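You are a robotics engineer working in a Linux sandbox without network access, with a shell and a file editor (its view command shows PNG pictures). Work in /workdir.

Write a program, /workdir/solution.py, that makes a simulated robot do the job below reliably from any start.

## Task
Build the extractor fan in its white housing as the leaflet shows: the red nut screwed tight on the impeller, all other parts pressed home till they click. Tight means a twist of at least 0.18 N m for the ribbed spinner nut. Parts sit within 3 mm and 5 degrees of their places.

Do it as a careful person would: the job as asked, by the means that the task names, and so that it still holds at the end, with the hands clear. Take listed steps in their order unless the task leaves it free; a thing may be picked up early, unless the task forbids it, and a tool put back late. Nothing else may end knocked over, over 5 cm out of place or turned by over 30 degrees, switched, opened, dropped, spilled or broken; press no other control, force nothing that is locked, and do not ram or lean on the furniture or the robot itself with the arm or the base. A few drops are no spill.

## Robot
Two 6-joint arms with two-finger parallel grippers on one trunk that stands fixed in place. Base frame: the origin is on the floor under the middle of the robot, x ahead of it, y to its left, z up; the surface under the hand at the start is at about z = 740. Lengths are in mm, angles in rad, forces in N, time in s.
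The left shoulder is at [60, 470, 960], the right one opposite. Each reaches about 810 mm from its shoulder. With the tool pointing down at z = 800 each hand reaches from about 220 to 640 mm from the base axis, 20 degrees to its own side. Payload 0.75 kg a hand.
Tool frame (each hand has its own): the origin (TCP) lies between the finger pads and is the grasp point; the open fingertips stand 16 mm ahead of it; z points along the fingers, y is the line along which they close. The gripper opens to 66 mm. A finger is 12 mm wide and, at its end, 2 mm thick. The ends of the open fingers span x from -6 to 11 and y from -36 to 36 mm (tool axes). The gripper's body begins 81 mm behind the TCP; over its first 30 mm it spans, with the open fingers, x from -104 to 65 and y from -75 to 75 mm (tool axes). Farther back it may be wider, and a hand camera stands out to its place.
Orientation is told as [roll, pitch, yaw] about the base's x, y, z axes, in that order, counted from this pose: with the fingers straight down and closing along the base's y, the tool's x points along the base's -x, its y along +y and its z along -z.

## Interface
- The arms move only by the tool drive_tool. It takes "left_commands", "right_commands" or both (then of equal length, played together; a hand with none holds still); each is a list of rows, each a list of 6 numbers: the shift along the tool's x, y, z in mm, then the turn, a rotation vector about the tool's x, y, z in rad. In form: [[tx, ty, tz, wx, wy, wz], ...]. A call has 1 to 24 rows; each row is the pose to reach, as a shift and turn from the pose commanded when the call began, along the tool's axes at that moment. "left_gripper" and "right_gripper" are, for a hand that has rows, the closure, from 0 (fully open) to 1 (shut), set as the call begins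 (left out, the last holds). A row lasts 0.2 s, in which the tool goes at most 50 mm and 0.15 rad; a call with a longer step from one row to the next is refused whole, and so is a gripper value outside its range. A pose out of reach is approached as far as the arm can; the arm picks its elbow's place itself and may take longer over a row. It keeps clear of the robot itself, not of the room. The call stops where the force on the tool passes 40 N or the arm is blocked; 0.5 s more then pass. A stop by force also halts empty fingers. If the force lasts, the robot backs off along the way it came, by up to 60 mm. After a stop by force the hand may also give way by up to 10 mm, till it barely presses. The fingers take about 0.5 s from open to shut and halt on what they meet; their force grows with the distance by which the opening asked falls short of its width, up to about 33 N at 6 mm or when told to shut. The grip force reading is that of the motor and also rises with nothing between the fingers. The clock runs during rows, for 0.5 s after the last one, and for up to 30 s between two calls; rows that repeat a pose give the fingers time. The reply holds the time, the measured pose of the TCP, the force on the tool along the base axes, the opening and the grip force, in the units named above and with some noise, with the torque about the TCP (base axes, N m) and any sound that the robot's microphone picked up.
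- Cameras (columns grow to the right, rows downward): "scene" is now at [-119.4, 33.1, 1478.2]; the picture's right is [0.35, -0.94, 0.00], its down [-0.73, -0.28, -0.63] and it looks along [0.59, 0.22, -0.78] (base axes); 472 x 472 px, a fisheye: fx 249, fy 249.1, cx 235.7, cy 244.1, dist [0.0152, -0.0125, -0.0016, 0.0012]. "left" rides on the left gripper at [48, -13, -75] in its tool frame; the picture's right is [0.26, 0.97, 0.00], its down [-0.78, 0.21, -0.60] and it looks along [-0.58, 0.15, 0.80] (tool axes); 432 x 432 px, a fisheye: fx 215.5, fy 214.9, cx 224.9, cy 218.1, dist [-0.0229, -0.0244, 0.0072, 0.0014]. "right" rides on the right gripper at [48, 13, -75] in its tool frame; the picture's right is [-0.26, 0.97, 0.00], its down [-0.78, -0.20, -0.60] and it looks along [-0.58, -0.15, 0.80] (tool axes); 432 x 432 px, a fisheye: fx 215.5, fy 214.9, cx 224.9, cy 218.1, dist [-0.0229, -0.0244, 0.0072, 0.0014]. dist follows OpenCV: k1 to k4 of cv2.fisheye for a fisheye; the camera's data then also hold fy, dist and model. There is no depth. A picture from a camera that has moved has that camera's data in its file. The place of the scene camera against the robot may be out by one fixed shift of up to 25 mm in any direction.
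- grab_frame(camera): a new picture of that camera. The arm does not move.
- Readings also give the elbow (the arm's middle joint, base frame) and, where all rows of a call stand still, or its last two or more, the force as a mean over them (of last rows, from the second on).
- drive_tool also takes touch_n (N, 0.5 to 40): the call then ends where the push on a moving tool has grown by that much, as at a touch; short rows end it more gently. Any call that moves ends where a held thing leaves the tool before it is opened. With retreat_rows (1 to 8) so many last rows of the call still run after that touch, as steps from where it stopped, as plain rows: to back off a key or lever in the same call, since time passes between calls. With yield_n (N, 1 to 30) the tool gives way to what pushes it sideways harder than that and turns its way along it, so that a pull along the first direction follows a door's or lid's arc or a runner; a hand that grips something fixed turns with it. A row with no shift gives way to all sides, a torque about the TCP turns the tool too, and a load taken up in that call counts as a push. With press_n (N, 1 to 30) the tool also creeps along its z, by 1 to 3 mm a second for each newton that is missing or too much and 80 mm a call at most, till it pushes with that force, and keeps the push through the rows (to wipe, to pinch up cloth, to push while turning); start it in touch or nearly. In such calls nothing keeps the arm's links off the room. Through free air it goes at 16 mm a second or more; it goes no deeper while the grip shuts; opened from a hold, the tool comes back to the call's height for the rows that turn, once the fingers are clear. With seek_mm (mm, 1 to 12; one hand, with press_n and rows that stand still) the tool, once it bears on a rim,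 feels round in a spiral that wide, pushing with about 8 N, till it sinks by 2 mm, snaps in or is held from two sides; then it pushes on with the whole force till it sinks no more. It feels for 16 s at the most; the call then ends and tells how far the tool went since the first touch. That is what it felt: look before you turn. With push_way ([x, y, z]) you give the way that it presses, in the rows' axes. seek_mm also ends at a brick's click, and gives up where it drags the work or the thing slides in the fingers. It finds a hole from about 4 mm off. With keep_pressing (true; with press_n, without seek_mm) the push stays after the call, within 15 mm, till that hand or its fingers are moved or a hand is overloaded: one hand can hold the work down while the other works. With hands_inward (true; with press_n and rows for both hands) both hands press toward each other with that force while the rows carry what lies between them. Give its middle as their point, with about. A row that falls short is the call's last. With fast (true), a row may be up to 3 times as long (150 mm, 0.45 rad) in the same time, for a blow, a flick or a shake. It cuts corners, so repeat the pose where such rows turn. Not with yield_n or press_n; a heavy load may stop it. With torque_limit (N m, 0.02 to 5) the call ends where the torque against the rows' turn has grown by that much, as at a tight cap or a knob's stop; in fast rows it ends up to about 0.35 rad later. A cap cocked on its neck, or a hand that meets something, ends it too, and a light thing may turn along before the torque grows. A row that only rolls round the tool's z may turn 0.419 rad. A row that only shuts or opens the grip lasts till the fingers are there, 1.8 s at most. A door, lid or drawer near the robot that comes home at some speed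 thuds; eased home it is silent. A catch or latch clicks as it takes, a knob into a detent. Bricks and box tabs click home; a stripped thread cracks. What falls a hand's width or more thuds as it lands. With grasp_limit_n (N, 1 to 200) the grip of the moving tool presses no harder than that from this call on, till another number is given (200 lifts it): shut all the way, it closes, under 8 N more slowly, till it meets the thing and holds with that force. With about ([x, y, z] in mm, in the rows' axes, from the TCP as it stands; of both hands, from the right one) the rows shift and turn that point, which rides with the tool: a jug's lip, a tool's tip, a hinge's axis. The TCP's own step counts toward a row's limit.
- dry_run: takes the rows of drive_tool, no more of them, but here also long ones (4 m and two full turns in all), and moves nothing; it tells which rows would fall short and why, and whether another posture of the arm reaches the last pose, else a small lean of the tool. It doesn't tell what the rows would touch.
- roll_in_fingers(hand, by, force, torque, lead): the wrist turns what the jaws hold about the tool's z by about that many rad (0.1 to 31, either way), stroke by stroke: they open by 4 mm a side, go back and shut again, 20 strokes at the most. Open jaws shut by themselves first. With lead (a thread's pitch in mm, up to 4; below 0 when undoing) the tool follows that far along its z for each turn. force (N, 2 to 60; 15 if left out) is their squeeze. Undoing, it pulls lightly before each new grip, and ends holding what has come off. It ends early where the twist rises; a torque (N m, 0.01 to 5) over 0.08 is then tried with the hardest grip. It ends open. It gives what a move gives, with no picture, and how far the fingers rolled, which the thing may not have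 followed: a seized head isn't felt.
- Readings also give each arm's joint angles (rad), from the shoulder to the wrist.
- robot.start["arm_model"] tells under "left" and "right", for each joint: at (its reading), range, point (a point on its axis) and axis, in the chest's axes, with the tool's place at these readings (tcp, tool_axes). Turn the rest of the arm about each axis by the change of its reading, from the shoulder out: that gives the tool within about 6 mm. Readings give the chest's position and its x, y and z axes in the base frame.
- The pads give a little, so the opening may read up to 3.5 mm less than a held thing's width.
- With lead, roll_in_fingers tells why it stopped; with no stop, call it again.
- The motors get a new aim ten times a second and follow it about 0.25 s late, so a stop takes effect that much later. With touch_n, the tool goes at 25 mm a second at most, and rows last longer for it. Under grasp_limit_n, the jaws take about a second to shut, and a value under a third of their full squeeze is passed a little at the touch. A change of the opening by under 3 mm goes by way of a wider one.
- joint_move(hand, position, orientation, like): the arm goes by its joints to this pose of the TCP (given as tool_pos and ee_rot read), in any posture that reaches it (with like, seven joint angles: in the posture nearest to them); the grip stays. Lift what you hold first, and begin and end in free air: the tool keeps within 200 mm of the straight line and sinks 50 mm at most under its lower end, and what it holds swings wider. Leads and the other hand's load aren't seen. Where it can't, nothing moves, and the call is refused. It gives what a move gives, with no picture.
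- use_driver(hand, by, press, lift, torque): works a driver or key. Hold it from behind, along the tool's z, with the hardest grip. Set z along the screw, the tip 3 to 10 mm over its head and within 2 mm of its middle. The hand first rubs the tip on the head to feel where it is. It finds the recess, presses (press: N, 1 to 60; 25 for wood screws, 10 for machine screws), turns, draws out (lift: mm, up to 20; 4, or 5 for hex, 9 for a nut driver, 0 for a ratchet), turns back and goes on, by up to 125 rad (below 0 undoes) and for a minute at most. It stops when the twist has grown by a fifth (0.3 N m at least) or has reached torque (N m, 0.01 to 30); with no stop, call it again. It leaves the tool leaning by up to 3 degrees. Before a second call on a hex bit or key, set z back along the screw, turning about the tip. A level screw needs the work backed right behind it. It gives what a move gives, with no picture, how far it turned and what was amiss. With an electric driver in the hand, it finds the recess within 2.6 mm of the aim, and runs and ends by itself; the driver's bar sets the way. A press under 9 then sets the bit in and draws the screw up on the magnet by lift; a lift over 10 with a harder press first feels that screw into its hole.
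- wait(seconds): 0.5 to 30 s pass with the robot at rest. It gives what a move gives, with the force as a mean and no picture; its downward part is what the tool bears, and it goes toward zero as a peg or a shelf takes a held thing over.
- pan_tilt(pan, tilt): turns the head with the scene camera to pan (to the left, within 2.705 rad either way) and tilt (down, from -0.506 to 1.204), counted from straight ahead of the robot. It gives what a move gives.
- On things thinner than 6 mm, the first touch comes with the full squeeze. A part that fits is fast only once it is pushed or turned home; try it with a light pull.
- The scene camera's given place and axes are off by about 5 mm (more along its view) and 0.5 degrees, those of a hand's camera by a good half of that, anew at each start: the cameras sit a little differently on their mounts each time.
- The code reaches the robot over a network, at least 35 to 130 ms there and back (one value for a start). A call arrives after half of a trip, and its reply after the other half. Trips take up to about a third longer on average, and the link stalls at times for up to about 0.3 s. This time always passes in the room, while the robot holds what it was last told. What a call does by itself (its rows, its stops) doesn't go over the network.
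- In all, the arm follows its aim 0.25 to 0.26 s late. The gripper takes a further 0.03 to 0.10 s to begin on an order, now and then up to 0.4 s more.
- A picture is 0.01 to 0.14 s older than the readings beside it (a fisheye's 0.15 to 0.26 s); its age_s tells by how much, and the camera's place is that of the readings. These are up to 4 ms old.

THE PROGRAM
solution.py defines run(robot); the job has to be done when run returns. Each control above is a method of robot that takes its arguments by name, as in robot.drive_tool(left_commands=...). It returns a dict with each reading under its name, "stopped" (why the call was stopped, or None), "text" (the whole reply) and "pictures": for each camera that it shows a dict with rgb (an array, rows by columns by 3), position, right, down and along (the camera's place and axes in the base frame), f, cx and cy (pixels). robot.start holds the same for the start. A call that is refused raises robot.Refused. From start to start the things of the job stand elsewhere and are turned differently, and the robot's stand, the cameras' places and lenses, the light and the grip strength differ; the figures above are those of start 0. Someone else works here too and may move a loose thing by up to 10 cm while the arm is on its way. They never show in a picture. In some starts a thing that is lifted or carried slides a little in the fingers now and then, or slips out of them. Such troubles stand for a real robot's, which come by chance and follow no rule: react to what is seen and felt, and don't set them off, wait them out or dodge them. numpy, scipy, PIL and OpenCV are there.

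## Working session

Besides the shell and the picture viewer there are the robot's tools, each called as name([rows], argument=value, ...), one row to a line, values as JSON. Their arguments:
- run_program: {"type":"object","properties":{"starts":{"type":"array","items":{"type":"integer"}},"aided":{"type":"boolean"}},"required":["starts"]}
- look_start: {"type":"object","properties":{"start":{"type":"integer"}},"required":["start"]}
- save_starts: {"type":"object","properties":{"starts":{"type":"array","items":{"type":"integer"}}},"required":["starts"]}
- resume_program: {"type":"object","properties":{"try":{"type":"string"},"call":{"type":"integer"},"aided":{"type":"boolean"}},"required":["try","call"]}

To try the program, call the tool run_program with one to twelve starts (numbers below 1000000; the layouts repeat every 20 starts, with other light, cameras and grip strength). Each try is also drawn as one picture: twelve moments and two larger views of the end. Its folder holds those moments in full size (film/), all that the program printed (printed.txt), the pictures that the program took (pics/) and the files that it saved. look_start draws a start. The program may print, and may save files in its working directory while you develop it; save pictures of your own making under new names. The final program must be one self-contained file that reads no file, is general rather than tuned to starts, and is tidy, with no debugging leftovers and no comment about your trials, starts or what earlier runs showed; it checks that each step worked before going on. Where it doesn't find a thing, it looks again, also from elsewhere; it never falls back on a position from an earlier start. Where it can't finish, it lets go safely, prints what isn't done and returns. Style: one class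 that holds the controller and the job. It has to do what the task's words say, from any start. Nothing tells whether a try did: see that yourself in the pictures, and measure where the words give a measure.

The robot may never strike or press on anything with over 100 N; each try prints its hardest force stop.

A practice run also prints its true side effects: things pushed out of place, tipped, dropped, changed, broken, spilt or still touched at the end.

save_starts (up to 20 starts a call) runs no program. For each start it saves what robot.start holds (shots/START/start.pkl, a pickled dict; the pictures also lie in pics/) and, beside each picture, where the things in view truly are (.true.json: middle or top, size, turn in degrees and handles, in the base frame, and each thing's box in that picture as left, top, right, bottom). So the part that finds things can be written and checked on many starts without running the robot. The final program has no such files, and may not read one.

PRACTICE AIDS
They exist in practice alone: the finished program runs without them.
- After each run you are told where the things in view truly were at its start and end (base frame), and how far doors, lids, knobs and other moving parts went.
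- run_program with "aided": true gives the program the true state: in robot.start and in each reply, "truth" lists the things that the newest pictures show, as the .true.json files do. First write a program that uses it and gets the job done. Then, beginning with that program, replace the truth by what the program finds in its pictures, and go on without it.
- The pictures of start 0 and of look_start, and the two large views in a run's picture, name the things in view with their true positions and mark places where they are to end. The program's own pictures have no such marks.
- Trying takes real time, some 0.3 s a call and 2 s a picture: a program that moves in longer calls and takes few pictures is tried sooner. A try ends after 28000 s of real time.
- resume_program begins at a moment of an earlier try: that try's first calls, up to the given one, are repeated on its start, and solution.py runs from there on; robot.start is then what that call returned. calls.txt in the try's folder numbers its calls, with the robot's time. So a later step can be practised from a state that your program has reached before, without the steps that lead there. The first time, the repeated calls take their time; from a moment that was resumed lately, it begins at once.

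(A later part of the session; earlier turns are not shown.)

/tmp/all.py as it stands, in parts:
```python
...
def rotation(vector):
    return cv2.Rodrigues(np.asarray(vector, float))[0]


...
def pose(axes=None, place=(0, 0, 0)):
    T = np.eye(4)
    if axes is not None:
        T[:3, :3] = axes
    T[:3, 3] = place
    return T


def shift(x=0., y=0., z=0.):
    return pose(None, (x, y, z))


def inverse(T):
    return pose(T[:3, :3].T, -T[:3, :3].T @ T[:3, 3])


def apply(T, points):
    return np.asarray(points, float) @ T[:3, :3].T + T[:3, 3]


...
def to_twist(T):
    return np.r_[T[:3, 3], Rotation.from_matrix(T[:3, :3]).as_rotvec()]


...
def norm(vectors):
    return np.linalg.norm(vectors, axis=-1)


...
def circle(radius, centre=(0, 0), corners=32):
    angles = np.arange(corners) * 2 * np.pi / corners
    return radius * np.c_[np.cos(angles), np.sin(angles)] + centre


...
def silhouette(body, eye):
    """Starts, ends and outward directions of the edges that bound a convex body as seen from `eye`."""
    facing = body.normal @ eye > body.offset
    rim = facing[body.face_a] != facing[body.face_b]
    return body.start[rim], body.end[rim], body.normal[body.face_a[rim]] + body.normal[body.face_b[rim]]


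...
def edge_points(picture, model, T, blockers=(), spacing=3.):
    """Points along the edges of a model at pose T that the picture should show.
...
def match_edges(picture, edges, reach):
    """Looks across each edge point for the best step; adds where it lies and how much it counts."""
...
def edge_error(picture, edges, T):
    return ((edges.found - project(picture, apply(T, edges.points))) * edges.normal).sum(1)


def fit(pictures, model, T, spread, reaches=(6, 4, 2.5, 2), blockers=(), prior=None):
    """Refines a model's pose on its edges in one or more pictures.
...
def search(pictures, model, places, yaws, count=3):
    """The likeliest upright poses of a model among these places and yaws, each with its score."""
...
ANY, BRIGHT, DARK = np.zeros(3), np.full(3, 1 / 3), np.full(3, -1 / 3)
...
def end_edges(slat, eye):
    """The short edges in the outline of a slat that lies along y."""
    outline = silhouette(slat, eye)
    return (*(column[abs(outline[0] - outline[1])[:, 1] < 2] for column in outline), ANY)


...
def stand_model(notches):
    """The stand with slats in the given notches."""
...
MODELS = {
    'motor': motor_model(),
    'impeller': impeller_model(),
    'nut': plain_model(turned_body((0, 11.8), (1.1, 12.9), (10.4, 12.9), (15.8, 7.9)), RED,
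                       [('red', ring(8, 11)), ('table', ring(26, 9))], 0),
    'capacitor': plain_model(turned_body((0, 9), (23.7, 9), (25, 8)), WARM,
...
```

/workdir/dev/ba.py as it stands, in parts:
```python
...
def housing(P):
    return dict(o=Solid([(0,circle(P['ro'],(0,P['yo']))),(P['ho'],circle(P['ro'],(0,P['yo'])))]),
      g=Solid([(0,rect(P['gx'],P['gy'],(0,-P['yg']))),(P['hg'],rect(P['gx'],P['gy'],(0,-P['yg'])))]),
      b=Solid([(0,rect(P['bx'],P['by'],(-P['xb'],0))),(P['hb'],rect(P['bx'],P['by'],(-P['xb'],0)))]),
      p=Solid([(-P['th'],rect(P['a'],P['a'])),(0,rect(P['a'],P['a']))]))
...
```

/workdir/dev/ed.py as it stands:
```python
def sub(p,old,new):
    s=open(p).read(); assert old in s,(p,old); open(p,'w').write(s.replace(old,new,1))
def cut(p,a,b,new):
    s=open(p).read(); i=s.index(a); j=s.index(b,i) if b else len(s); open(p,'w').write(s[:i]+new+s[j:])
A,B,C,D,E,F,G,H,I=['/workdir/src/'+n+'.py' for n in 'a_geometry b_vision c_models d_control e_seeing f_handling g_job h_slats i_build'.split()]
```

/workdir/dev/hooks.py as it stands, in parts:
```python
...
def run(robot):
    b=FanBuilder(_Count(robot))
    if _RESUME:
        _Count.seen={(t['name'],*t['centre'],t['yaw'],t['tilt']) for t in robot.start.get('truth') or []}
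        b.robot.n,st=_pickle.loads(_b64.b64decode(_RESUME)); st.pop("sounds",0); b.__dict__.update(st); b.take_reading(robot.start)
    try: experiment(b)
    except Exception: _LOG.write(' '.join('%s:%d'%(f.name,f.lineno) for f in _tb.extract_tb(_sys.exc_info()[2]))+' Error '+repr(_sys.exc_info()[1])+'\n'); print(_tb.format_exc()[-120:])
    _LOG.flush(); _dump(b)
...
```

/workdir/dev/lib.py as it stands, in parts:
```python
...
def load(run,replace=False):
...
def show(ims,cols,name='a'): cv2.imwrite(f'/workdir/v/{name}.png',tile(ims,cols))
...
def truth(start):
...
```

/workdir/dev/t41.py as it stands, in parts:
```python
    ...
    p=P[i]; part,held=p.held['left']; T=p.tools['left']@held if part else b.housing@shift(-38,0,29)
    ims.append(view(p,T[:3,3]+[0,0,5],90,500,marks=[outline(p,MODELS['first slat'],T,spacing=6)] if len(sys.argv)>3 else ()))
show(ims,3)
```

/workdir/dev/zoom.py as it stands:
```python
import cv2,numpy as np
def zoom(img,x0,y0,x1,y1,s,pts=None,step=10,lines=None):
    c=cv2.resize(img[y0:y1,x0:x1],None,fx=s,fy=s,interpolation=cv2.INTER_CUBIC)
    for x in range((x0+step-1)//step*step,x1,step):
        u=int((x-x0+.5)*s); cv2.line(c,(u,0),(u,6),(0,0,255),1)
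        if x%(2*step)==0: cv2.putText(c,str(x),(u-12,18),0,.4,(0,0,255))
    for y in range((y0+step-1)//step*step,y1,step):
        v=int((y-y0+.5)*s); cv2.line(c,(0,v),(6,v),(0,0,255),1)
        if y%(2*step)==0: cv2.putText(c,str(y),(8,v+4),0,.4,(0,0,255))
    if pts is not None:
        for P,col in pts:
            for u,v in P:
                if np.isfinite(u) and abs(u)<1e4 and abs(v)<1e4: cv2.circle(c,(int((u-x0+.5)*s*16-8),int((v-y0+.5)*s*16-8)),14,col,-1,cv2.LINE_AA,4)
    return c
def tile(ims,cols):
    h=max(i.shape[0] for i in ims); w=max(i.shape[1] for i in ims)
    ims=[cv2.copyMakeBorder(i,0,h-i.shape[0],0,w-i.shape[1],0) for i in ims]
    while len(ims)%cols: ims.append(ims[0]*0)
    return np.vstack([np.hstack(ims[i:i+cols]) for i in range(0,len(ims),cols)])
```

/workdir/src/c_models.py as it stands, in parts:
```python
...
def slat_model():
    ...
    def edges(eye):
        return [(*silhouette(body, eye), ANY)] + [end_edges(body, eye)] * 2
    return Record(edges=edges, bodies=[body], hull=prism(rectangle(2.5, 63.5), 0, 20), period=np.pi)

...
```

View /workdir/v/a.png

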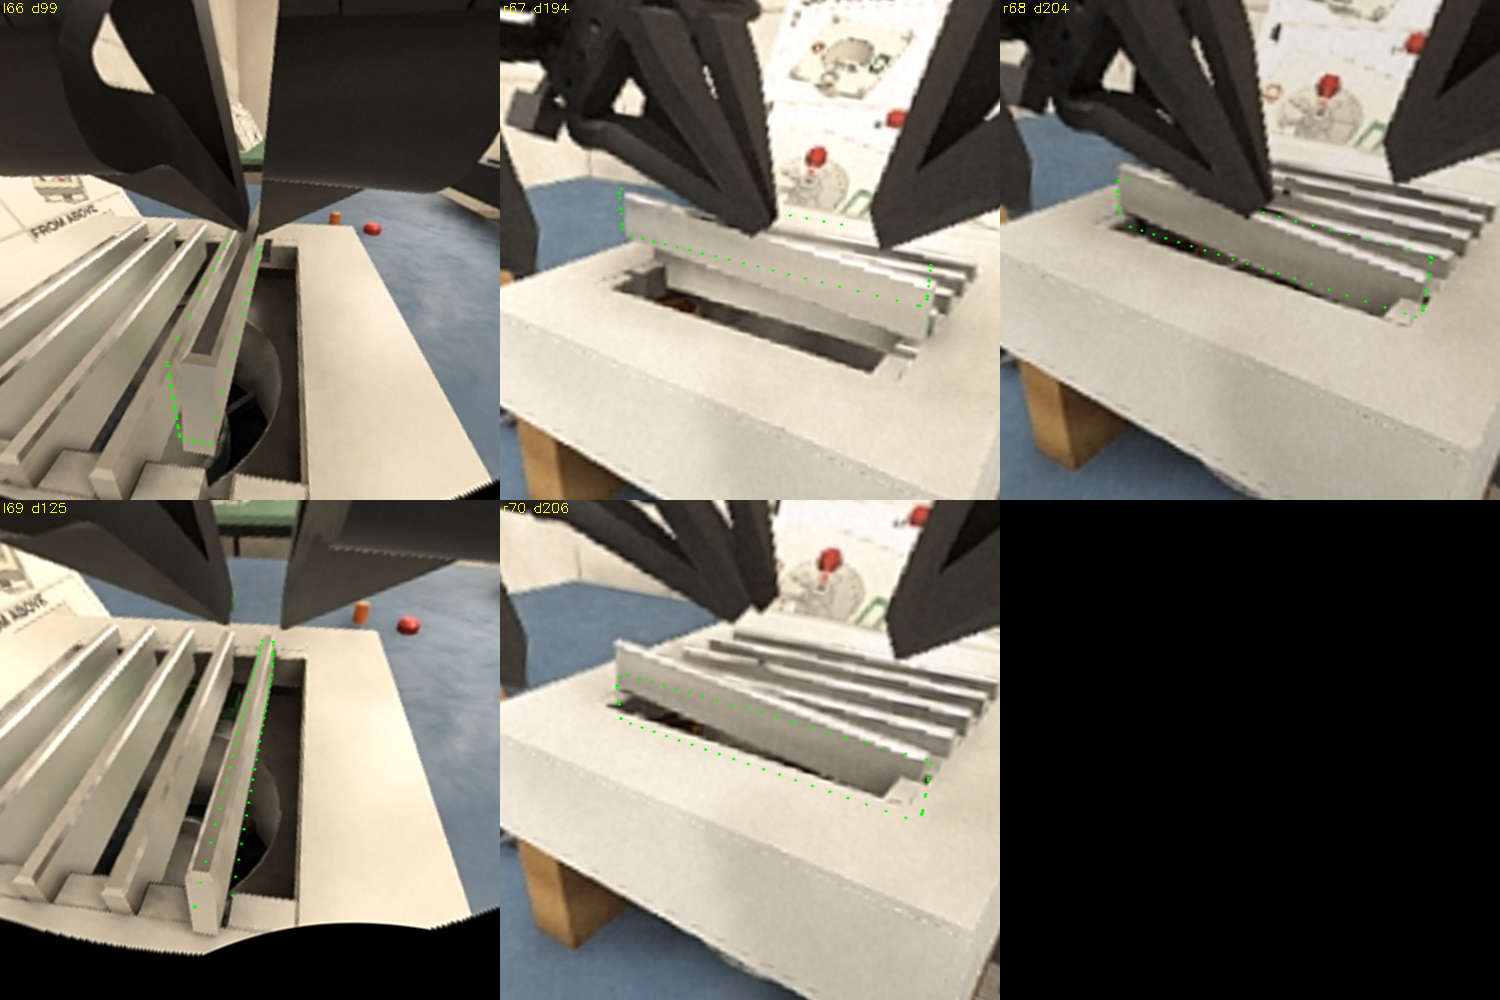

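```bash
cd /workdir && cat src/b_vision.py | sed -n '1,215p'
```

```text
# ---------------------------------------------------------------- pictures and outlines


def make_picture(data):
    axes = np.array([data['right'], data['down'], data['along']], float).T
    left, _, right = np.linalg.svd(axes)
    told = pose(left @ right, data['position'])
    return Record(rgb=np.asarray(data['rgb'], np.float32), focal=np.array([data['f'], data.get('fy', data['f'])]),
                  centre=np.array([data['cx'], data['cy']]), dist=np.array(data['dist']), told=told, pose=told,
                  blockers=[], classes=None)


def to_pixels(picture, seen):
    """Fisheye projection of points given in the camera's frame."""
    off_axis = np.maximum(np.hypot(seen[..., 0], seen[..., 1]), 1e-9)
    angle = np.arctan2(off_axis, seen[..., 2])
    radius = angle * np.polyval(np.r_[picture.dist[::-1], 1], angle ** 2)
    return picture.centre + picture.focal * (radius / off_axis)[..., None] * seen[..., :2]


def project(picture, points):
    return to_pixels(picture, apply(inverse(picture.pose), points))


def rays(picture, pixels):
    flat = (np.asarray(pixels, float) - picture.centre) / picture.focal
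    radius = angle = norm(flat)
    for _ in range(8):
        angle = radius / np.polyval(np.r_[picture.dist[::-1], 1], angle ** 2)
    seen = np.concatenate([unit(flat) * np.sin(angle)[..., None], np.cos(angle)[..., None]], -1)
    return seen @ picture.pose[:3, :3].T


def on_level(picture, pixels, height):
    way, eye = rays(picture, pixels), picture.pose[:3, 3]
    return eye + way * ((height - eye[2]) / np.minimum(way[..., 2], -1e-3))[..., None]


def sample(image, pixels):
    pixels = pixels.astype(np.float32)
    return cv2.remap(image, pixels[..., 0], pixels[..., 1], cv2.INTER_LINEAR)


def in_frame(picture, pixels, border=4):
    size = np.array(picture.rgb.shape[1::-1])
    inside = (pixels > border).all(-1) & (pixels < size - 1 - border).all(-1)
    return inside & (norm((pixels - picture.centre) / picture.focal) < 1. - border / picture.focal[0])


def circle(radius, centre=(0, 0), corners=32):
    angles = np.arange(corners) * 2 * np.pi / corners
    return radius * np.c_[np.cos(angles), np.sin(angles)] + centre


def rectangle(half_x, half_y, centre=(0, 0)):
    return np.array([[1., -1], [1, 1], [-1, 1], [-1, -1]]) * [half_x, half_y] + centre


def solid(*levels):
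    """A convex body from stacked (height, polygon) levels, with its faces and edges."""
    corner = np.array([np.c_[polygon, np.full(len(polygon), height)] for height, polygon in levels], float)
    following = np.roll(corner, -1, 1)
    sides = unit(np.cross(following[1:] - corner[:-1], corner[1:] - following[:-1]))
    up = np.tile([0., 0, 1], (1, corner.shape[1], 1))
    normal = np.concatenate([-up, sides, up])
    offset = (normal * np.concatenate([corner[:1], corner[:-1], corner[-1:]])).sum(2)
    face = np.arange(offset.size).reshape(offset.shape)
    return Record(normal=normal.reshape(-1, 3), offset=offset.ravel(), corners=corner.reshape(-1, 3),
                  start=np.concatenate([corner, corner[:-1]]).reshape(-1, 3),
                  end=np.concatenate([following, corner[1:]]).reshape(-1, 3),
                  face_a=np.r_[face[:-1].ravel(), face[1:-1].ravel()],
                  face_b=np.r_[face[1:].ravel(), np.roll(face[1:-1], 1, 1).ravel()])


def prism(polygon, bottom, top):
    return solid((bottom, polygon), (top, polygon))


def turned_body(*profile):
    return solid(*[(height, circle(radius)) for height, radius in profile])


def silhouette(body, eye):
    """Starts, ends and outward directions of the edges that bound a convex body as seen from `eye`."""
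    facing = body.normal @ eye > body.offset
    rim = facing[body.face_a] != facing[body.face_b]
    return body.start[rim], body.end[rim], body.normal[body.face_a[rim]] + body.normal[body.face_b[rim]]


def loop(polygon, height):
    """A level polygon as edges, in the form of `silhouette`."""
    start = np.c_[polygon, np.full(len(polygon), height)]
    end = np.roll(start, -1, 0)
    return start, end, np.cross(end - start, [0, 0, 1])


def hidden(body, eye, points, margin=0.):
    """Which points a convex body, grown by `margin`, hides from `eye`."""
    a = body.normal @ eye - body.offset - margin
    b = points @ body.normal.T - body.offset - margin
    crossing = a / np.where(a == b, 1e-9, a - b)
    enter = np.where((a > 0) & (b <= 0), crossing, 0).max(1)
    leave = np.where((a <= 0) & (b > 0), crossing, 1).min(1)
    return (enter < leave) & ~((a > 0) & (b > 0)).any(1)


def unblocked(picture, points, blockers=()):
    free = np.ones(len(points), bool)
    for body, T, margin in list(picture.blockers) + list(blockers):
        back = inverse(T)
        free &= ~hidden(body, apply(back, picture.pose[:3, 3]), apply(back, points), margin)
    return free


def edge_points(picture, model, T, blockers=(), spacing=3.):
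    """Points along the edges of a model at pose T that the picture should show.

    A model's `edges(eye)` lists (starts, ends, outward directions, colour); the colour is a weighting of red, green
    and blue that falls across the edge going outward, or zero for any change. Its `bodies` hide edges behind them.
    """
    eye = apply(inverse(T), picture.pose[:3, 3])
    found = []
    for start, end, outward, colour in model.edges(eye):
        length = norm(project(picture, apply(T, start)) - project(picture, apply(T, end)))
        run = np.r_[0, np.cumsum(np.minimum(length, 400))]
        at = np.arange(spacing / 2, run[-1], spacing)
        i = np.searchsorted(run, at) - 1
        part = (at - run[i]) / (run[i + 1] - run[i])
        found.append((start[i] + (end - start)[i] * part[:, None], (end - start)[i], outward[i],
                      np.tile(colour, (len(i), 1))))
    points, along, outward, colour = (np.concatenate(column) for column in zip(*found))
    pixels = project(picture, apply(T, points))
    own = [(body, T, -.3) for body in model.bodies]
    keep = in_frame(picture, pixels) & unblocked(picture, apply(T, points), own + list(blockers))
    points, pixels = points[keep], pixels[keep]
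    tangent = unit(project(picture, apply(T, points + .01 * unit(along[keep]))) - pixels)
    normal = tangent[:, ::-1] * [1, -1]
    away = project(picture, apply(T, points + .01 * unit(outward[keep]))) - pixels
    normal *= np.sign((normal * away).sum(1))[:, None]
    return Record(points=points, pixels=pixels, normal=normal, colour=colour[keep].astype(np.float32))


def match_edges(picture, edges, reach):
    """Looks across each edge point for the best step; adds where it lies and how much it counts."""
    offsets = np.arange(-reach - 1, reach + 1.01, .5)
    line = edges.pixels[:, None] + offsets[None, :, None] * edges.normal[:, None]
    aside = (edges.normal[:, ::-1] * [1, -1])[:, None]
    profile = sum(sample(picture.rgb, line + k * aside) for k in (-1, 0, 1)) / 3
    change, offsets = profile[:, :-2] - profile[:, 2:], offsets[1:-1]
    fall = np.where(edges.colour.any(1)[:, None], (change * edges.colour[:, None]).sum(2), norm(change) / 1.7)
    best = np.argmax((fall * np.exp(-.5 * (offsets / reach) ** 2))[:, 1:-1], 1) + 1
    before, peak, after = (fall[np.arange(len(fall)), best + k] for k in (-1, 0, 1))
    offset = offsets[best] + .5 * np.clip(.5 * (before - after) / np.minimum(before - 2 * peak + after, -1e-6), -1, 1)
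    edges.found = edges.pixels + offset[:, None] * edges.normal
    edges.weight = np.clip(peak / 20, 0, 1) * (peak > 4) * (peak >= np.maximum(before, after))
    return edges


def edge_error(picture, edges, T):
    return ((edges.found - project(picture, apply(T, edges.points))) * edges.normal).sum(1)


def fit(pictures, model, T, spread, reaches=(6, 4, 2.5, 2), blockers=(), prior=None):
    """Refines a model's pose on its edges in one or more pictures.

    `spread` is how far the pose may stray from `prior` along and about the model's own axes. Returns the pose, the
    information that the pictures hold on it, and the share and number of edge points that agree.
    """
    prior = T if prior is None else prior
    hold = np.diag(1 / np.maximum(spread, 1e-6) ** 2)
    nudges = [from_twist(twist) for twist in np.eye(6) * 1e-4]
    result = Record(pose=T, information=np.zeros((6, 6)), share=0., count=0)
    for reach in reaches:
        views = [(picture, edge_points(picture, model, T, blockers)) for picture in pictures]
        views = [(picture, match_edges(picture, edges, reach)) for picture, edges in views if len(edges.points)]
        if not views:
            return result
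        weight = np.concatenate([edges.weight for _, edges in views])
        for _ in range(3):
            error, *nudged = (np.concatenate([edge_error(picture, edges, T @ nudge) for picture, edges in views])
                              for nudge in [np.eye(4)] + nudges)
            slope = (error - np.array(nudged)).T / 1e-4
            trust = weight / (1 + (error / (reach / 4)) ** 2)
            information = slope.T @ (slope * trust[:, None])
            pull = slope.T @ (trust * error) - hold @ to_twist(inverse(prior) @ T)
            T = T @ from_twist(np.linalg.solve(information + hold, pull))
    agree = (abs(error) < 1.2) & (weight > 0)
    return Record(pose=T, information=information, share=agree.mean(), count=agree.sum())


def slide_into_place(picture, model, T, reach, turns=(0,), scales=(1,), blockers=()):
    """Where the model's outline best fits the picture when slid, turned and scaled: its edge points and pixels."""
    edges = edge_points(picture, model, T, blockers, spacing=4)
    if len(edges.points) < 10:
        return edges, None
    blur = cv2.GaussianBlur(picture.rgb, (0, 0), 2.)
    across, down = cv2.Sobel(blur, -1, 1, 0) / 8, cv2.Sobel(blur, -1, 0, 1) / 8
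    offsets = np.arange(-reach, reach + 1, 2)
    slides = np.stack(np.meshgrid(offsets, offsets), -1).reshape(-1, 2)
    middle, best, best_score = edges.pixels.mean(0), None, -np.inf
    for turn in turns:
        for scale in scales:
            pixels = (edges.pixels - middle) @ rot_z(turn)[:2, :2].T * scale + middle
            tried = pixels[:, None] + slides
            rise = sum((sample(slope, tried) * edges.colour[:, None]).sum(2) * edges.normal[:, k:k + 1]
                       for k, slope in enumerate((across, down)))
            score = np.clip(-rise, -4, 10).sum(0)
            if score.max() > best_score:
                best, best_score = pixels + slides[score.argmax()], score.max()
    return edges, best


def pose_from_pixels(picture, points, pixels, T, spread):
    """The pose near T that puts model points on these pixels."""
    prior, hold = T, np.diag(1 / np.maximum(spread, 1e-6) ** 2)
```

```bash
cd /workdir && nproc && grep -l "measure.*slat" runs/*/log.txt | tr '\n' ' ' && cat > dev/t42.py <<'EOF'
from lib import *
import re,time
def cases(run):
    P,d=load(run); b=d['b']; L=open(sorted(glob.glob(f'/workdir/runs/{run}*'))[0]+'/log.txt').read().split('\n'); pics=[]; tr=None; out=[]
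    for l in L:
        m=re.search(r'picture (\d+)',l)
        if m: pics.append(P[int(m[1])])
        if 'truth' in l:
            c=[tuple(map(int,x)) for x in re.findall(r'slat (\d+) (-?\d+) (8\d\d) y(-?\d+) t(\d+)',l)]
            if c: tr=min(c,key=lambda c:c[0])
        m=re.search(r'measure (\w+ slat) (\S+) (\d+) .*T\[(.*?)\] \[(.*)\]',l)
        if m:
            two=pics[-2].hand=='left' and pics[-1].hand=='right' and pics[-1].index-pics[-2].index==1 and np.allclose(pics[-1].tools['left'],pics[-2].tools['left'],atol=.5)
            kind='present' if ',' in m[5] else 'after' if two else 'entered'
            out.append(Record(run=run,name=m[1],kind=kind,pics=pics[-2:] if two else pics[-1:],truth=tr,old=np.array(m[4].split(),float),share=float(m[2]),count=int(m[3]),housing=b.housing))
    return out
if __name__=='__main__':
    C=sum((cases(r) for r in sys.argv[1:]),[])
    pickle.dump(C,open('/tmp/slat_cases.pkl','wb')); print(len(C),[sum(c.kind==k for c in C) for k in('present','entered','after')])
EOF
cd dev && python3 t42.py 048_start2 048_start4 048_start6 048_start7
```

```text
2
runs/030_start0/log.txt runs/031_start0/log.txt runs/032_start0/log.txt runs/034_start0/log.txt runs/035_start10/log.txt runs/035_start2/log.txt runs/035_start9/log.txt runs/048_start2/log.txt runs/048_start4/log.txt runs/048_start6/log.txt runs/048_start7/log.txt 72 [27, 40, 5]
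```

```bash
cd /workdir/dev && python3 - <<'EOF'
from ed import *
sub('t42.py',"two=pics[-2].hand=='left' and pics[-1].hand=='right' and pics[-1].index-pics[-2].index==1 and np.allclose(pics[-1].tools['left'],pics[-2].tools['left'],atol=.5)","two=',' in m[5] or pics[-1].held['left'][0] is None")
EOF
python3 t42.py 048_start2 048_start4 048_start6 048_start7 035_start2 035_start9 035_start10; cat > t43.py <<'EOF'
from lib import *
import time
C=pickle.load(open('/tmp/slat_cases.pkl','rb'))
def hiders(c):
    p=c.pics[-1]
    return [(body,T,1.) for n,T in p.places.items() if n not in (c.name,'cover') for body in MODELS[n].bodies or [MODELS[n].hull]]+[(t,c.housing,0.) for t in MODELS['cover'].teeth]
def start(c):
    p=c.pics[-1]; return p.tools['left']@p.held['left'][1] if p.held['left'][0] else p.places[c.name]
def desc(c,T): 
    t=to_twist(inverse(c.housing)@T); m=apply(T,[0,0,10]); return '%d %4.1f %5.1f p%4.1f'%(m[0],m[1],m[2],np.degrees(t[3]))
if __name__=='__main__':
  for i,c in enumerate(C):
    if c.kind!=sys.argv[1]: continue
    T=start(c); H=hiders(c); t0=time.time(); model=MODELS[c.name]
    F=[fit(c.pics,model,T@shift(0,y,z)@pose(rotation(np.radians([p,0,0]))),np.array([1,4,3,.06,.003,.006]),(6,4,2.5,1.5),H) for p in (0,-8,-4,4,8) for z in (0,-10,-5,4) for y in (0,-8,8)]
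    F.sort(key=lambda f:-f.count*f.share); best=F[0]
    far=lambda f:norm(apply(f.pose,[[0,-60,0],[0,60,0]])-apply(best.pose,[[0,-60,0],[0,60,0]])).max()>3.5
    sec=next((f for f in F if far(f)),None)
    print(i,c.run[-7:],c.name[:5],'truth',c.truth[:3],c.truth[4],'| best %.2f %3d'%(best.share,best.count*best.share),desc(c,best.pose),'| 2nd %3d'%(sec.count*sec.share),desc(c,sec.pose),'| old p%.1f'%c.old[3],'%.1fs'%(time.time()-t0))
EOF
python3 t43.py present
```

```text
97 [38, 34, 25]
0 _start2 first truth (613, -4, 869) 11 | best 0.72  86 615  2.1 869.1 p 4.0 | 2nd  68 616 -2.4 868.5 p 2.5 | old p3.1 2.3s
2 _start2 first truth (614, 0, 874) 12 | best 0.63  66 615  6.2 873.1 p 0.6 | 2nd  56 616  1.2 872.4 p-0.0 | old p0.7 2.3s
5 _start2 secon truth (596, 0, 869) 10 | best 0.75 127 597  4.6 870.3 p-0.1 | 2nd  50 598  6.3 867.4 p 2.7 | old p0.5 2.7s
7 _start2 secon truth (594, 3, 866) 11 | best 0.62  93 595  7.3 864.3 p 4.8 | 2nd  67 594  8.4 865.7 p 2.9 | old p4.4 2.7s
10 _start2 third truth (578, -3, 871) 0 | best 0.55  75 579  1.8 872.3 p-0.2 | 2nd  62 579  1.0 870.1 p 1.8 | old p-0.2 2.9s
13 _start2 fourt truth (560, 0, 870) 1 | best 0.58  80 561  7.2 871.2 p 3.8 | 2nd  63 562  4.8 871.1 p-1.9 | old p-0.5 2.7s
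16 _start2 fifth truth (541, 1, 871) 1 | best 0.71 101 541  5.7 873.2 p-0.5 | 2nd  73 542  5.4 870.6 p 1.6 | old p-0.5 2.7s
19 _start4 first truth (617, -2, 874) 9 | best 0.71  77 618 -5.2 874.2 p 0.8 | 2nd  62 621 -18.3 872.8 p 0.2 | old p-0.4 2.3s
22 _start4 secon truth (599, -4, 878) 3 | best 0.76 106 600 -7.8 877.2 p 2.0 | 2nd  83 602 -16.5 876.0 p 0.5 | old p0.9 2.4s
25 _start4 third truth (576, -1, 864) 1 | best 0.66 106 576 -3.2 865.4 p 0.8 | 2nd  90 577 -2.9 863.1 p 3.4 | old p1.2 2.7s
28 _start4 fourt truth (561, -2, 874) 1 | best 0.72 107 561 -3.2 876.1 p-1.2 | 2nd  96 561 -3.5 874.0 p 0.7 | old p0.0 2.7s
31 _start4 fifth truth (544, -2, 868) 6 | best 0.62  94 544 -5.3 866.8 p 4.4 | 2nd  83 544 -5.4 869.0 p 2.0 | old p1.0 2.8s
34 _start6 first truth (614, 0, 869) 11 | best 0.61  57 619 -4.4 869.2 p 0.5 | 2nd  57 620 -4.3 866.8 p 2.8 | old p0.7 2.3s
37 _start6 secon truth (598, 0, 865) 1 | best 0.63  70 603 -4.2 864.3 p 0.9 | 2nd  55 603 -4.7 860.5 p-1.3 | old p2.3 2.4s
40 _start6 third truth (581, -2, 875) 1 | best 0.68  85 586 -5.8 874.2 p 0.7 | 2nd  58 585 -1.6 875.4 p 0.7 | old p0.6 2.6s
43 _start6 fourt truth (559, -2, 870) 0 | best 0.52  58 564 -3.9 871.1 p-0.1 | 2nd  39 564 -2.6 869.1 p 2.8 | old p-0.1 2.7s
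46 _start6 fifth truth (541, -1, 865) 0 | best 0.69  97 545 -3.2 864.9 p 0.2 | 2nd  83 546 -2.7 862.8 p 3.7 | old p0.2 2.8s
48 _start6 fifth truth (541, -1, 871) 2 | best 0.68  97 546 -3.2 870.2 p 2.5 | 2nd  83 546 -3.0 868.3 p 4.8 | old p1.4 2.7s
50 _start6 fifth truth (542, -1, 872) 6 | best 0.74 110 546 -3.6 872.3 p-5.9 | 2nd  66 546  3.3 871.8 p-6.0 | old p-5.7 2.6s
52 _start6 fifth truth (540, 1, 867) 2 | best 0.74 105 545 -1.6 866.5 p 0.9 | 2nd  53 545  6.7 866.4 p 1.8 | old p1.0 2.6s
54 _start6 fifth truth (541, -1, 869) 5 | best 0.64  80 545 -3.1 869.4 p-5.8 | 2nd  58 545 -3.4 867.0 p-2.5 | old p-6.7 2.5s
55 _start7 first truth (617, -2, 871) 4 | best 0.80  93 616 -0.2 872.8 p-0.0 | 2nd  70 616 -0.3 870.4 p 2.2 | old p0.4 2.3s
58 _start7 secon truth (600, -4, 877) 1 | best 0.77 103 598 -1.6 876.4 p 0.5 | 2nd  85 599 -5.7 875.9 p-0.1 | old p0.5 2.5s
61 _start7 third truth (581, -3, 874) 1 | best 0.72 127 580  0.3 876.0 p 0.0 | 2nd 103 580 -0.2 874.0 p 1.7 | old p1.0 2.9s
64 _start7 fourt truth (559, -2, 867) 0 | best 0.62  83 558  0.7 867.5 p-0.8 | 2nd  63 557  1.1 869.4 p-2.3 | old p-0.8 2.7s
67 _start7 fifth truth (541, -2, 867) 0 | best 0.69 102 539  1.0 867.9 p-0.8 | 2nd  79 540  0.7 863.7 p 3.5 | old p-0.8 2.7s
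69 _start7 fifth truth (540, 0, 868) 1 | best 0.64  88 538  2.4 866.3 p-1.7 | 2nd  84 539  2.1 863.5 p 0.9 | old p0.8 2.6s
72 _start2 first truth (617, 86, 898) 114 | best 0.47  38 615 19.7 935.4 p-1.2 | 2nd  33 615 20.6 931.8 p 3.3 | old p7.6 2.2s
74 _start2 first truth (626, 104, 888) 165 | best 0.53  22 628 -3.3 890.2 p 1.9 | 2nd  19 630 -9.6 878.2 p 0.4 | old p-2.3 2.2s
75 _start9 first truth (616, -2, 869) 6 | best 0.74  87 619  4.9 868.7 p 0.4 | 2nd  48 621 -4.7 867.8 p 0.0 | old p0.2 2.2s
78 _start9 secon truth (618, 0, 847) 0 | best 0.43  29 597  4.4 839.3 p-1.2 | 2nd  24 597 -1.0 840.0 p-0.6 | old p0.4 2.2s
79 start10 first truth (615, -2, 870) 10 | best 0.69  84 616 -4.0 867.4 p-0.5 | 2nd  65 616 -3.9 869.2 p 2.0 | old p-0.5 2.3s
81 start10 first truth (615, 1, 872) 10 | best 0.57  51 616 -1.7 870.0 p 3.0 | 2nd  42 615  4.0 870.9 p 3.8 | old p0.4 2.3s
84 start10 secon truth (600, -1, 868) 3 | best 0.77  95 601 -3.4 868.6 p 2.5 | 2nd  55 600  4.4 869.9 p 3.6 | old p2.5 2.3s
86 start10 third truth (581, 0, 868) 0 | best 0.76 117 581 -0.8 868.3 p 0.3 | 2nd  98 581 -0.8 866.4 p 2.7 | old p2.4 2.4s
88 start10 third truth (579, -1, 875) 2 | best 0.64  87 580 -1.8 872.7 p-0.3 | 2nd  73 579 -1.8 875.0 p-2.7 | old p-0.4 2.5s
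91 start10 fourt truth (560, -1, 870) 0 | best 0.70 111 560 -1.6 869.3 p 1.1 | 2nd  96 561 -2.4 866.6 p 3.0 | old p1.2 2.7s
94 start10 fifth truth (541, -2, 869) 0 | best 0.70 105 541 -2.7 870.4 p-1.0 | 2nd  82 542 -3.9 864.9 p 3.2 | old p-1.1 2.6s
```

```bash
cd /workdir/dev && cat > t44.py <<'EOF'
from t43 import *
def model2(inner):
    body=MODELS['first slat'].bodies[0]
    def edges(eye):
        E=[(*silhouette(body, eye), ANY)] + [end_edges(body, eye)] * 2
        if inner:
            s=np.sign(eye[0]); E.append((np.array([[2.5*s,-63,19.]]),np.array([[2.5*s,63,19.]]),np.array([[0,0,-1.]]),BRIGHT))
        return E
    return Record(edges=edges,bodies=[body])
for i,c in enumerate(C):
    if c.kind!=sys.argv[1] or c.truth[2]>865: continue
    T=start(c); H=hiders(c); o=''
    for inner in (0,1):
        model=model2(inner); rel=inverse(c.housing)@T; sway=to_twist(rel)[4]
        G=[c.housing@pose(rotation([(a-b)/120,0,0])@rotation([0,sway,0]),[rel[0,3],(a-b)/8,29+(a+b)/2]) for a in (1,5,9,13) for b in (1,5,9,13)]
        F=[fit(c.pics,model,g,np.array([.3,1.5,2,.04,.003,.002]),(4,2.5,1.5),H) for g in G]
        F.sort(key=lambda f:-f.count*f.share); best=F[0]
        ends=lambda f:apply(inverse(c.housing)@f.pose,[[0,60,0],[0,-60,0]])[:,2]-29
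        sec=next((f for f in F if (ends(f).max()>9.5)!=(ends(best).max()>9.5)),best)
        o+='| %.2f %3d %s vs %3d '%(best.share,best.count*best.share,ends(best).round(),sec.count*sec.share)
    print(i,c.run[-3:],c.name[:5],c.truth[1:3],c.truth[4],o)
EOF
python3 t44.py entered; python3 t44.py after
```

```text
1 rt2 first (0, 849) 11 | 0.62  28 [2. 5.] vs   7 | 0.70  47 [2. 5.] vs   5 
3 rt2 first (0, 851) 12 | 0.62  27 [4. 5.] vs   9 | 0.69  46 [3. 7.] vs  11 
6 rt2 secon (0, 852) 11 | 0.65  22 [8. 3.] vs  17 | 0.75  38 [8. 3.] vs  10 
8 rt2 secon (2, 856) 10 | 0.65  22 [11.  8.] vs   9 | 0.74  36 [11.  8.] vs  23 
11 rt2 third (0, 848) 1 | 0.88  60 [3. 3.] vs  13 | 0.85  76 [3. 2.] vs  26 
14 rt2 fourt (0, 847) 1 | 0.65  28 [2. 1.] vs  15 | 0.66  34 [3. 1.] vs  12 
17 rt2 fifth (-1, 847) 1 | 0.54  25 [-0.  0.] vs  19 | 0.56  31 [3. 4.] vs  17 
20 rt4 first (0, 849) 8 | 0.75  56 [3. 5.] vs   2 | 0.76  82 [3. 5.] vs  26 
23 rt4 secon (0, 847) 2 | 0.82  58 [3. 1.] vs  23 | 0.76  70 [3. 1.] vs  40 
26 rt4 third (0, 847) 1 | 0.88  52 [4. 2.] vs  24 | 0.87  65 [4. 2.] vs  32 
29 rt4 fourt (1, 847) 1 | 0.81  47 [3. 4.] vs  21 | 0.79  56 [3. 3.] vs  44 
32 rt4 fifth (2, 852) 6 | 0.65  43 [4. 4.] vs  37 | 0.70  51 [14.  3.] vs  45 
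35 rt6 first (1, 851) 11 | 0.71  50 [2. 7.] vs   4 | 0.60  51 [2. 8.] vs  42 
38 rt6 secon (1, 847) 2 | 0.72  50 [1. 4.] vs  23 | 0.73  76 [1. 4.] vs  32 
41 rt6 third (1, 847) 1 | 0.74  49 [1. 3.] vs  16 | 0.76  69 [1. 3.] vs  18 
44 rt6 fourt (0, 847) 1 | 0.62  21 [10. 12.] vs  13 | 0.49  17 [1. 1.] vs  16 
47 rt6 fifth (0, 848) 2 | 0.47  17 [3. 1.] vs  10 | 0.44  17 [3. 1.] vs   8 
49 rt6 fifth (-4, 852) 6 | 0.76  44 [ 0. 12.] vs  17 | 0.70  43 [ 0. 12.] vs  14 
51 rt6 fifth (0, 846) 0 | 0.54  22 [1. 2.] vs  20 | 0.55  26 [1. 2.] vs  18 
53 rt6 fifth (-2, 852) 6 | 0.85  56 [ 0. 13.] vs  18 | 0.79  55 [ 0. 13.] vs  14 
56 rt7 first (0, 849) 5 | 0.77  61 [5. 3.] vs  12 | 0.74  76 [5. 3.] vs  20 
59 rt7 secon (1, 847) 1 | 0.77  55 [1. 3.] vs  14 | 0.78  76 [1. 3.] vs  38 
62 rt7 third (0, 848) 2 | 0.77  48 [4. 1.] vs  13 | 0.79  62 [4. 1.] vs  25 
65 rt7 fourt (0, 849) 1 | 0.75  39 [5. 4.] vs  21 | 0.69  40 [5. 4.] vs  38 
68 rt7 fifth (0, 848) 2 | 0.59  25 [12. 13.] vs  24 | 0.54  29 [1. 2.] vs  26 
70 rt7 fifth (1, 849) 1 | 0.62  33 [4. 4.] vs  26 | 0.62  37 [4. 4.] vs  24 
73 rt2 first (108, 854) 165 | 0.42  18 [1. 1.] vs  10 | 0.43  24 [5. 5.] vs   8 
76 rt9 first (1, 852) 7 | 0.77  57 [4. 5.] vs  14 | 0.79  85 [4. 6.] vs  20 
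80 t10 first (0, 856) 10 | 0.67  47 [10. 10.] vs  25 | 0.71  74 [10. 11.] vs  19 
82 t10 first (1, 852) 10 | 0.79  61 [6. 6.] vs  17 | 0.74  78 [6. 7.] vs  24 
87 t10 third (1, 855) 2 | 0.76  46 [ 7. 12.] vs  24 | 0.82  68 [ 7. 12.] vs  19 
89 t10 third (-1, 854) 1 | 0.92  64 [10.  8.] vs  49 | 0.88  77 [10.  8.] vs  19 
92 t10 fourt (1, 849) 1 | 0.83  48 [5. 6.] vs  17 | 0.85  63 [4. 6.] vs  34 
95 t10 fifth (1, 849) 2 | 0.73  50 [5. 5.] vs  24 | 0.66  49 [4. 8.] vs  33 
4 rt2 first (0, 847) 0 | 0.57  71 [2. 2.] vs  29 | 0.62 107 [2. 2.] vs  38 
9 rt2 secon (1, 852) 6 | 0.70 116 [12.  2.] vs  44 | 0.64 125 [12.  1.] vs  54 
12 rt2 third (0, 847) 0 | 0.81 148 [2. 3.] vs  37 | 0.81 206 [2. 3.] vs  64 
15 rt2 fourt (0, 847) 0 | 0.68  98 [3. 3.] vs  43 | 0.68 137 [3. 3.] vs  65 
18 rt2 fifth (0, 847) 0 | 0.58  80 [-0.  3.] vs  69 | 0.61 120 [2. 3.] vs  83 
21 rt4 first (0, 847) 0 | 0.65  94 [2. 2.] vs  32 | 0.65 122 [2. 2.] vs  39 
24 rt4 secon (0, 847) 0 | 0.70 119 [2. 2.] vs  50 | 0.64 128 [2. 2.] vs  61 
27 rt4 third (0, 847) 0 | 0.79 133 [3. 4.] vs  55 | 0.80 195 [3. 4.] vs  62 
30 rt4 fourt (0, 847) 0 | 0.81 146 [4. 3.] vs  46 | 0.81 205 [4. 3.] vs  56 
33 rt4 fifth (2, 852) 6 | 0.72 129 [14.  3.] vs  87 | 0.68 155 [15.  3.] vs  98 
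36 rt6 first (0, 847) 0 | 0.51  55 [2. 1.] vs  27 | 0.59  98 [2. 2.] vs  24 
39 rt6 secon (0, 847) 0 | 0.56  69 [2. 2.] vs  27 | 0.59 100 [2. 2.] vs  42 
42 rt6 third (0, 847) 0 | 0.52  69 [3. 3.] vs  30 | 0.62 130 [3. 3.] vs  37 
45 rt6 fourt (0, 847) 0 | 0.54  66 [3. 2.] vs  27 | 0.57  95 [4. 2.] vs  26 
57 rt7 first (0, 847) 0 | 0.61  86 [2. 1.] vs  32 | 0.65 124 [2. 2.] vs  40 
60 rt7 secon (-1, 847) 0 | 0.64 103 [2. 3.] vs  41 | 0.67 143 [2. 3.] vs  51 
63 rt7 third (0, 847) 0 | 0.73 132 [3. 2.] vs  42 | 0.73 179 [3. 2.] vs  45 
66 rt7 fourt (0, 847) 0 | 0.66  97 [3. 3.] vs  48 | 0.70 153 [2. 3.] vs  60 
71 rt7 fifth (0, 847) 0 | 0.58  82 [4. 2.] vs  59 | 0.57 106 [4. 3.] vs  61 
77 rt9 first (0, 847) 0 | 0.63  86 [2. 2.] vs  38 | 0.71 138 [2. 2.] vs  40 
83 t10 first (1, 847) 0 | 0.71 113 [1. 2.] vs  43 | 0.76 171 [2. 2.] vs  51 
85 t10 secon (3, 852) 6 | 0.83 150 [12.  1.] vs  72 | 0.80 181 [12.  1.] vs  84 
90 t10 third (0, 847) 0 | 0.72 113 [2. 3.] vs  50 | 0.71 141 [2. 3.] vs  44 
93 t10 fourt (0, 847) 0 | 0.72 113 [4. 4.] vs  41 | 0.74 166 [4. 3.] vs  45 
96 t10 fifth (0, 847) 0 | 0.70 117 [4. 5.] vs  48 | 0.69 154 [4. 5.] vs  75 
```

```bash
cd /workdir/dev && python3 - <<'EOF'
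from ed import *
sub(C,"""        return [(*silhouette(body, eye), ANY)] + [end_edges(body, eye)] * 2
""","""        brim = np.array([[[2.5 * np.sign(eye[0]), y, 19]] for y in (-63, 63)])
        return [(*silhouette(body, eye), ANY), (*brim, np.array([[0, 0, -1.]]), BRIGHT)] + [end_edges(body, eye)] * 2
""")
EOF
python3 t43.py present | cut -c1-125; grep -n "STIFFNESS =" ../src/a_geometry.py; sed -n '/^def tipped/,/^$/p;/^def turned(/,/^$/p;/^def rot_y/,/^$/p;/^def steps/,/^$/p' ../src/a_geometry.py
```

```text
0 _start2 first truth (613, -4, 869) 11 | best 0.70  95 614  1.8 869.8 p 3.1 | 2nd  83 616 -2.4 868.6 p 2.4 | old p3.1 2.9s
2 _start2 first truth (614, 0, 874) 12 | best 0.62  71 615  6.3 873.4 p 0.3 | 2nd  55 616  0.9 872.6 p-1.0 | old p0.7 2.7s
5 _start2 secon truth (596, 0, 869) 10 | best 0.69 117 597  4.5 869.8 p 0.4 | 2nd  84 596  5.0 872.0 p-1.7 | old p0.5 3.2s
7 _start2 secon truth (594, 3, 866) 11 | best 0.65 115 595  6.4 864.2 p 4.5 | 2nd  81 594  8.3 866.4 p 3.7 | old p4.4 3.1s
10 _start2 third truth (578, -3, 871) 0 | best 0.56  83 579  1.4 872.1 p-0.1 | 2nd  63 579  1.0 870.1 p 1.7 | old p-0.2 3.3s
13 _start2 fourt truth (560, 0, 870) 1 | best 0.59  88 561  7.4 872.8 p 2.4 | 2nd  66 562  4.9 869.9 p-0.7 | old p-0.5 3.1s
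16 _start2 fifth truth (541, 1, 871) 1 | best 0.61  85 541  5.7 873.0 p-0.2 | 2nd  68 541  5.8 870.8 p 1.8 | old p-0.5 3.1s
19 _start4 first truth (617, -2, 874) 9 | best 0.69  87 618 -5.1 874.9 p 0.2 | 2nd  65 617  1.6 875.6 p 0.9 | old p-0.4 2.6s
22 _start4 secon truth (599, -4, 878) 3 | best 0.72 102 600 -7.7 878.9 p 1.3 | 2nd  73 600 -7.8 876.7 p-1.2 | old p0.9 2.8s
25 _start4 third truth (576, -1, 864) 1 | best 0.69 127 576 -2.5 865.6 p 1.2 | 2nd  83 577 -3.1 862.2 p 4.2 | old p1.2 3.1s
28 _start4 fourt truth (561, -2, 874) 1 | best 0.71 116 561 -3.4 875.2 p-0.4 | 2nd  57 566  1.5 856.2 p-0.4 | old p0.0 3.1s
31 _start4 fifth truth (544, -2, 868) 6 | best 0.57  89 544 -5.4 869.0 p 2.0 | 2nd  78 544 -5.1 867.2 p 4.6 | old p1.0 3.2s
34 _start6 first truth (614, 0, 869) 11 | best 0.65  80 620 -4.4 869.1 p 0.5 | 2nd  75 618  3.8 870.0 p 1.0 | old p0.7 2.6s
37 _start6 secon truth (598, 0, 865) 1 | best 0.65  92 602 -4.2 864.9 p 0.3 | 2nd  56 602  1.1 865.4 p 0.8 | old p2.3 2.6s
40 _start6 third truth (581, -2, 875) 1 | best 0.60  71 585 -1.3 875.8 p 0.3 | 2nd  70 586 -5.9 874.5 p 0.4 | old p0.6 2.9s
43 _start6 fourt truth (559, -2, 870) 0 | best 0.51  60 564 -2.4 871.1 p 0.9 | 2nd  31 565 -4.8 866.9 p 3.7 | old p-0.1 2.9s
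46 _start6 fifth truth (541, -1, 865) 0 | best 0.63  92 545 -3.1 864.9 p 0.3 | 2nd  79 546 -2.8 862.9 p 3.6 | old p0.2 3.1s
48 _start6 fifth truth (541, -1, 871) 2 | best 0.61  87 546 -3.3 870.8 p 1.4 | 2nd  72 546 -3.0 868.3 p 4.8 | old p1.4 3.0s
50 _start6 fifth truth (542, -1, 872) 6 | best 0.68 108 546 -3.6 872.3 p-5.9 | 2nd  66 546  3.2 872.2 p-6.8 | old p-5.7 3.0s
52 _start6 fifth truth (540, 1, 867) 2 | best 0.63  89 545 -1.6 866.5 p 1.0 | 2nd  74 545 -1.4 865.1 p 3.3 | old p1.0 3.0s
54 _start6 fifth truth (541, -1, 869) 5 | best 0.56  73 545 -3.1 869.2 p-5.9 | 2nd  58 545 -3.6 866.7 p-2.6 | old p-6.7 3.0s
55 _start7 first truth (617, -2, 871) 4 | best 0.76 103 616 -0.3 872.6 p 0.1 | 2nd  82 617 -8.3 872.1 p-0.8 | old p0.4 2.6s
58 _start7 secon truth (600, -4, 877) 1 | best 0.75 109 598 -1.7 876.3 p 0.5 | 2nd  79 599 -5.7 875.9 p-0.1 | old p0.5 2.7s
61 _start7 third truth (581, -3, 874) 1 | best 0.67 118 580  0.3 875.9 p 0.2 | 2nd  50 580 10.4 875.7 p-0.4 | old p1.0 3.3s
64 _start7 fourt truth (559, -2, 867) 0 | best 0.65 102 557  0.6 867.4 p-0.8 | 2nd  61 558  0.7 863.8 p 3.6 | old p-0.8 3.3s
67 _start7 fifth truth (541, -2, 867) 0 | best 0.66 105 539  1.0 867.8 p-0.7 | 2nd  76 540  0.7 863.7 p 3.5 | old p-0.8 3.3s
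69 _start7 fifth truth (540, 0, 868) 1 | best 0.58  82 538  2.8 868.1 p-3.3 | 2nd  68 539  2.1 863.6 p 0.8 | old p0.8 3.3s
72 _start2 first truth (617, 86, 898) 114 | best 0.42  37 615 20.7 931.8 p 3.2 | 2nd  36 615 20.2 935.7 p-0.8 | old p7.6 2.8s
74 _start2 first truth (626, 104, 888) 165 | best 0.38  17 628  8.1 889.9 p-0.2 | 2nd  16 628 -3.4 890.2 p 1.9 | old p-2.3 2.
75 _start9 first truth (616, -2, 869) 6 | best 0.69  96 619  3.3 868.8 p-0.0 | 2nd  67 618  7.9 869.3 p 0.6 | old p0.2 2.7s
78 _start9 secon truth (618, 0, 847) 0 | best 0.35  20 598 13.0 839.1 p-0.7 | 2nd  19 597  4.3 839.3 p-1.2 | old p0.4 2.7s
79 start10 first truth (615, -2, 870) 10 | best 0.75 112 616 -3.9 870.6 p-0.2 | 2nd  63 617 -7.9 870.2 p-0.9 | old p-0.5 2.8s
81 start10 first truth (615, 1, 872) 10 | best 0.76 110 616 -1.7 872.4 p 0.7 | 2nd  52 618 -11.9 871.6 p-1.2 | old p0.4 2.8s
84 start10 secon truth (600, -1, 868) 3 | best 0.74 111 601 -3.4 868.6 p 2.5 | 2nd  89 600  2.3 869.3 p 3.5 | old p2.5 2.9s
86 start10 third truth (581, 0, 868) 0 | best 0.80 146 581 -0.8 868.0 p 0.6 | 2nd  96 581 -0.8 866.1 p 2.5 | old p2.4 3.1s
88 start10 third truth (579, -1, 875) 2 | best 0.63  92 579 -1.9 874.6 p-2.3 | 2nd  82 580 -2.8 872.4 p-0.5 | old p-0.4 3.0s
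91 start10 fourt truth (560, -1, 870) 0 | best 0.68 117 559 -1.3 870.7 p 0.0 | 2nd  87 561 -2.5 865.7 p 3.8 | old p1.2 3.3s
94 start10 fifth truth (541, -2, 869) 0 | best 0.67 111 541 -2.7 870.4 p-1.0 | 2nd  70 542 -3.9 865.2 p 2.9 | old p-1.1 3.3s
113:STIFFNESS = np.array([43., 265, 227, 78, 37, 10.4])                  # N m per rad
def rot_y(angle):
    c, s = np.cos(angle), np.sin(angle)
    return np.array([[c, 0, s], [0, 1, 0], [-s, 0, c]])

def turned(T, axes, point):
    """Pose T after the rotation `axes` (base frame) about `point`."""
    return pose(axes, point - axes @ point) @ T

def tipped(T, sway, pitch, height=0.):
    """Pose T with its top tipped toward its -x and its -y end dipped (degrees), about a point at `height` in it."""
    return T @ shift(z=height) @ pose(rot_x(np.radians(pitch)) @ rot_y(-np.radians(sway))) @ shift(z=-height)

def steps(start, end, longest):
    return np.linspace(start, end, int(abs(end - start) / longest) + 2)[1:]
```

```bash
cd /workdir/dev && cat > t45.py <<'EOF'
from lib import *
P,d=load('048_start6'); ims=[]
for i in (35,36,37):
    p=P[i]; T=p.places['stand']; m=stand_model((0,1,2,3,4)); H=[(b,T2,1.) for n,T2 in p.places.items() if n!='stand' for b in MODELS[n].bodies or [MODELS[n].hull]]
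    e=match_edges(p,edge_points(p,m,T,H),1.5); ok=(abs(edge_error(p,e,T))<1.2)&(e.weight>0)
    im=cv2.resize(p.rgb.astype(np.uint8)[...,::-1],None,fx=1.5,fy=1.5,interpolation=cv2.INTER_CUBIC).copy()
    for u,o in zip(e.pixels,ok): cv2.circle(im,tuple(((u+.5)*1.5).astype(int)),1,(0,255,0) if o else (0,0,255),-1)
    ims.append(im); print(ok.mean())
show(ims,3)
EOF
python3 t45.py
```

```text
0.33925925925925926
0.4064327485380117
0.2883435582822086
```

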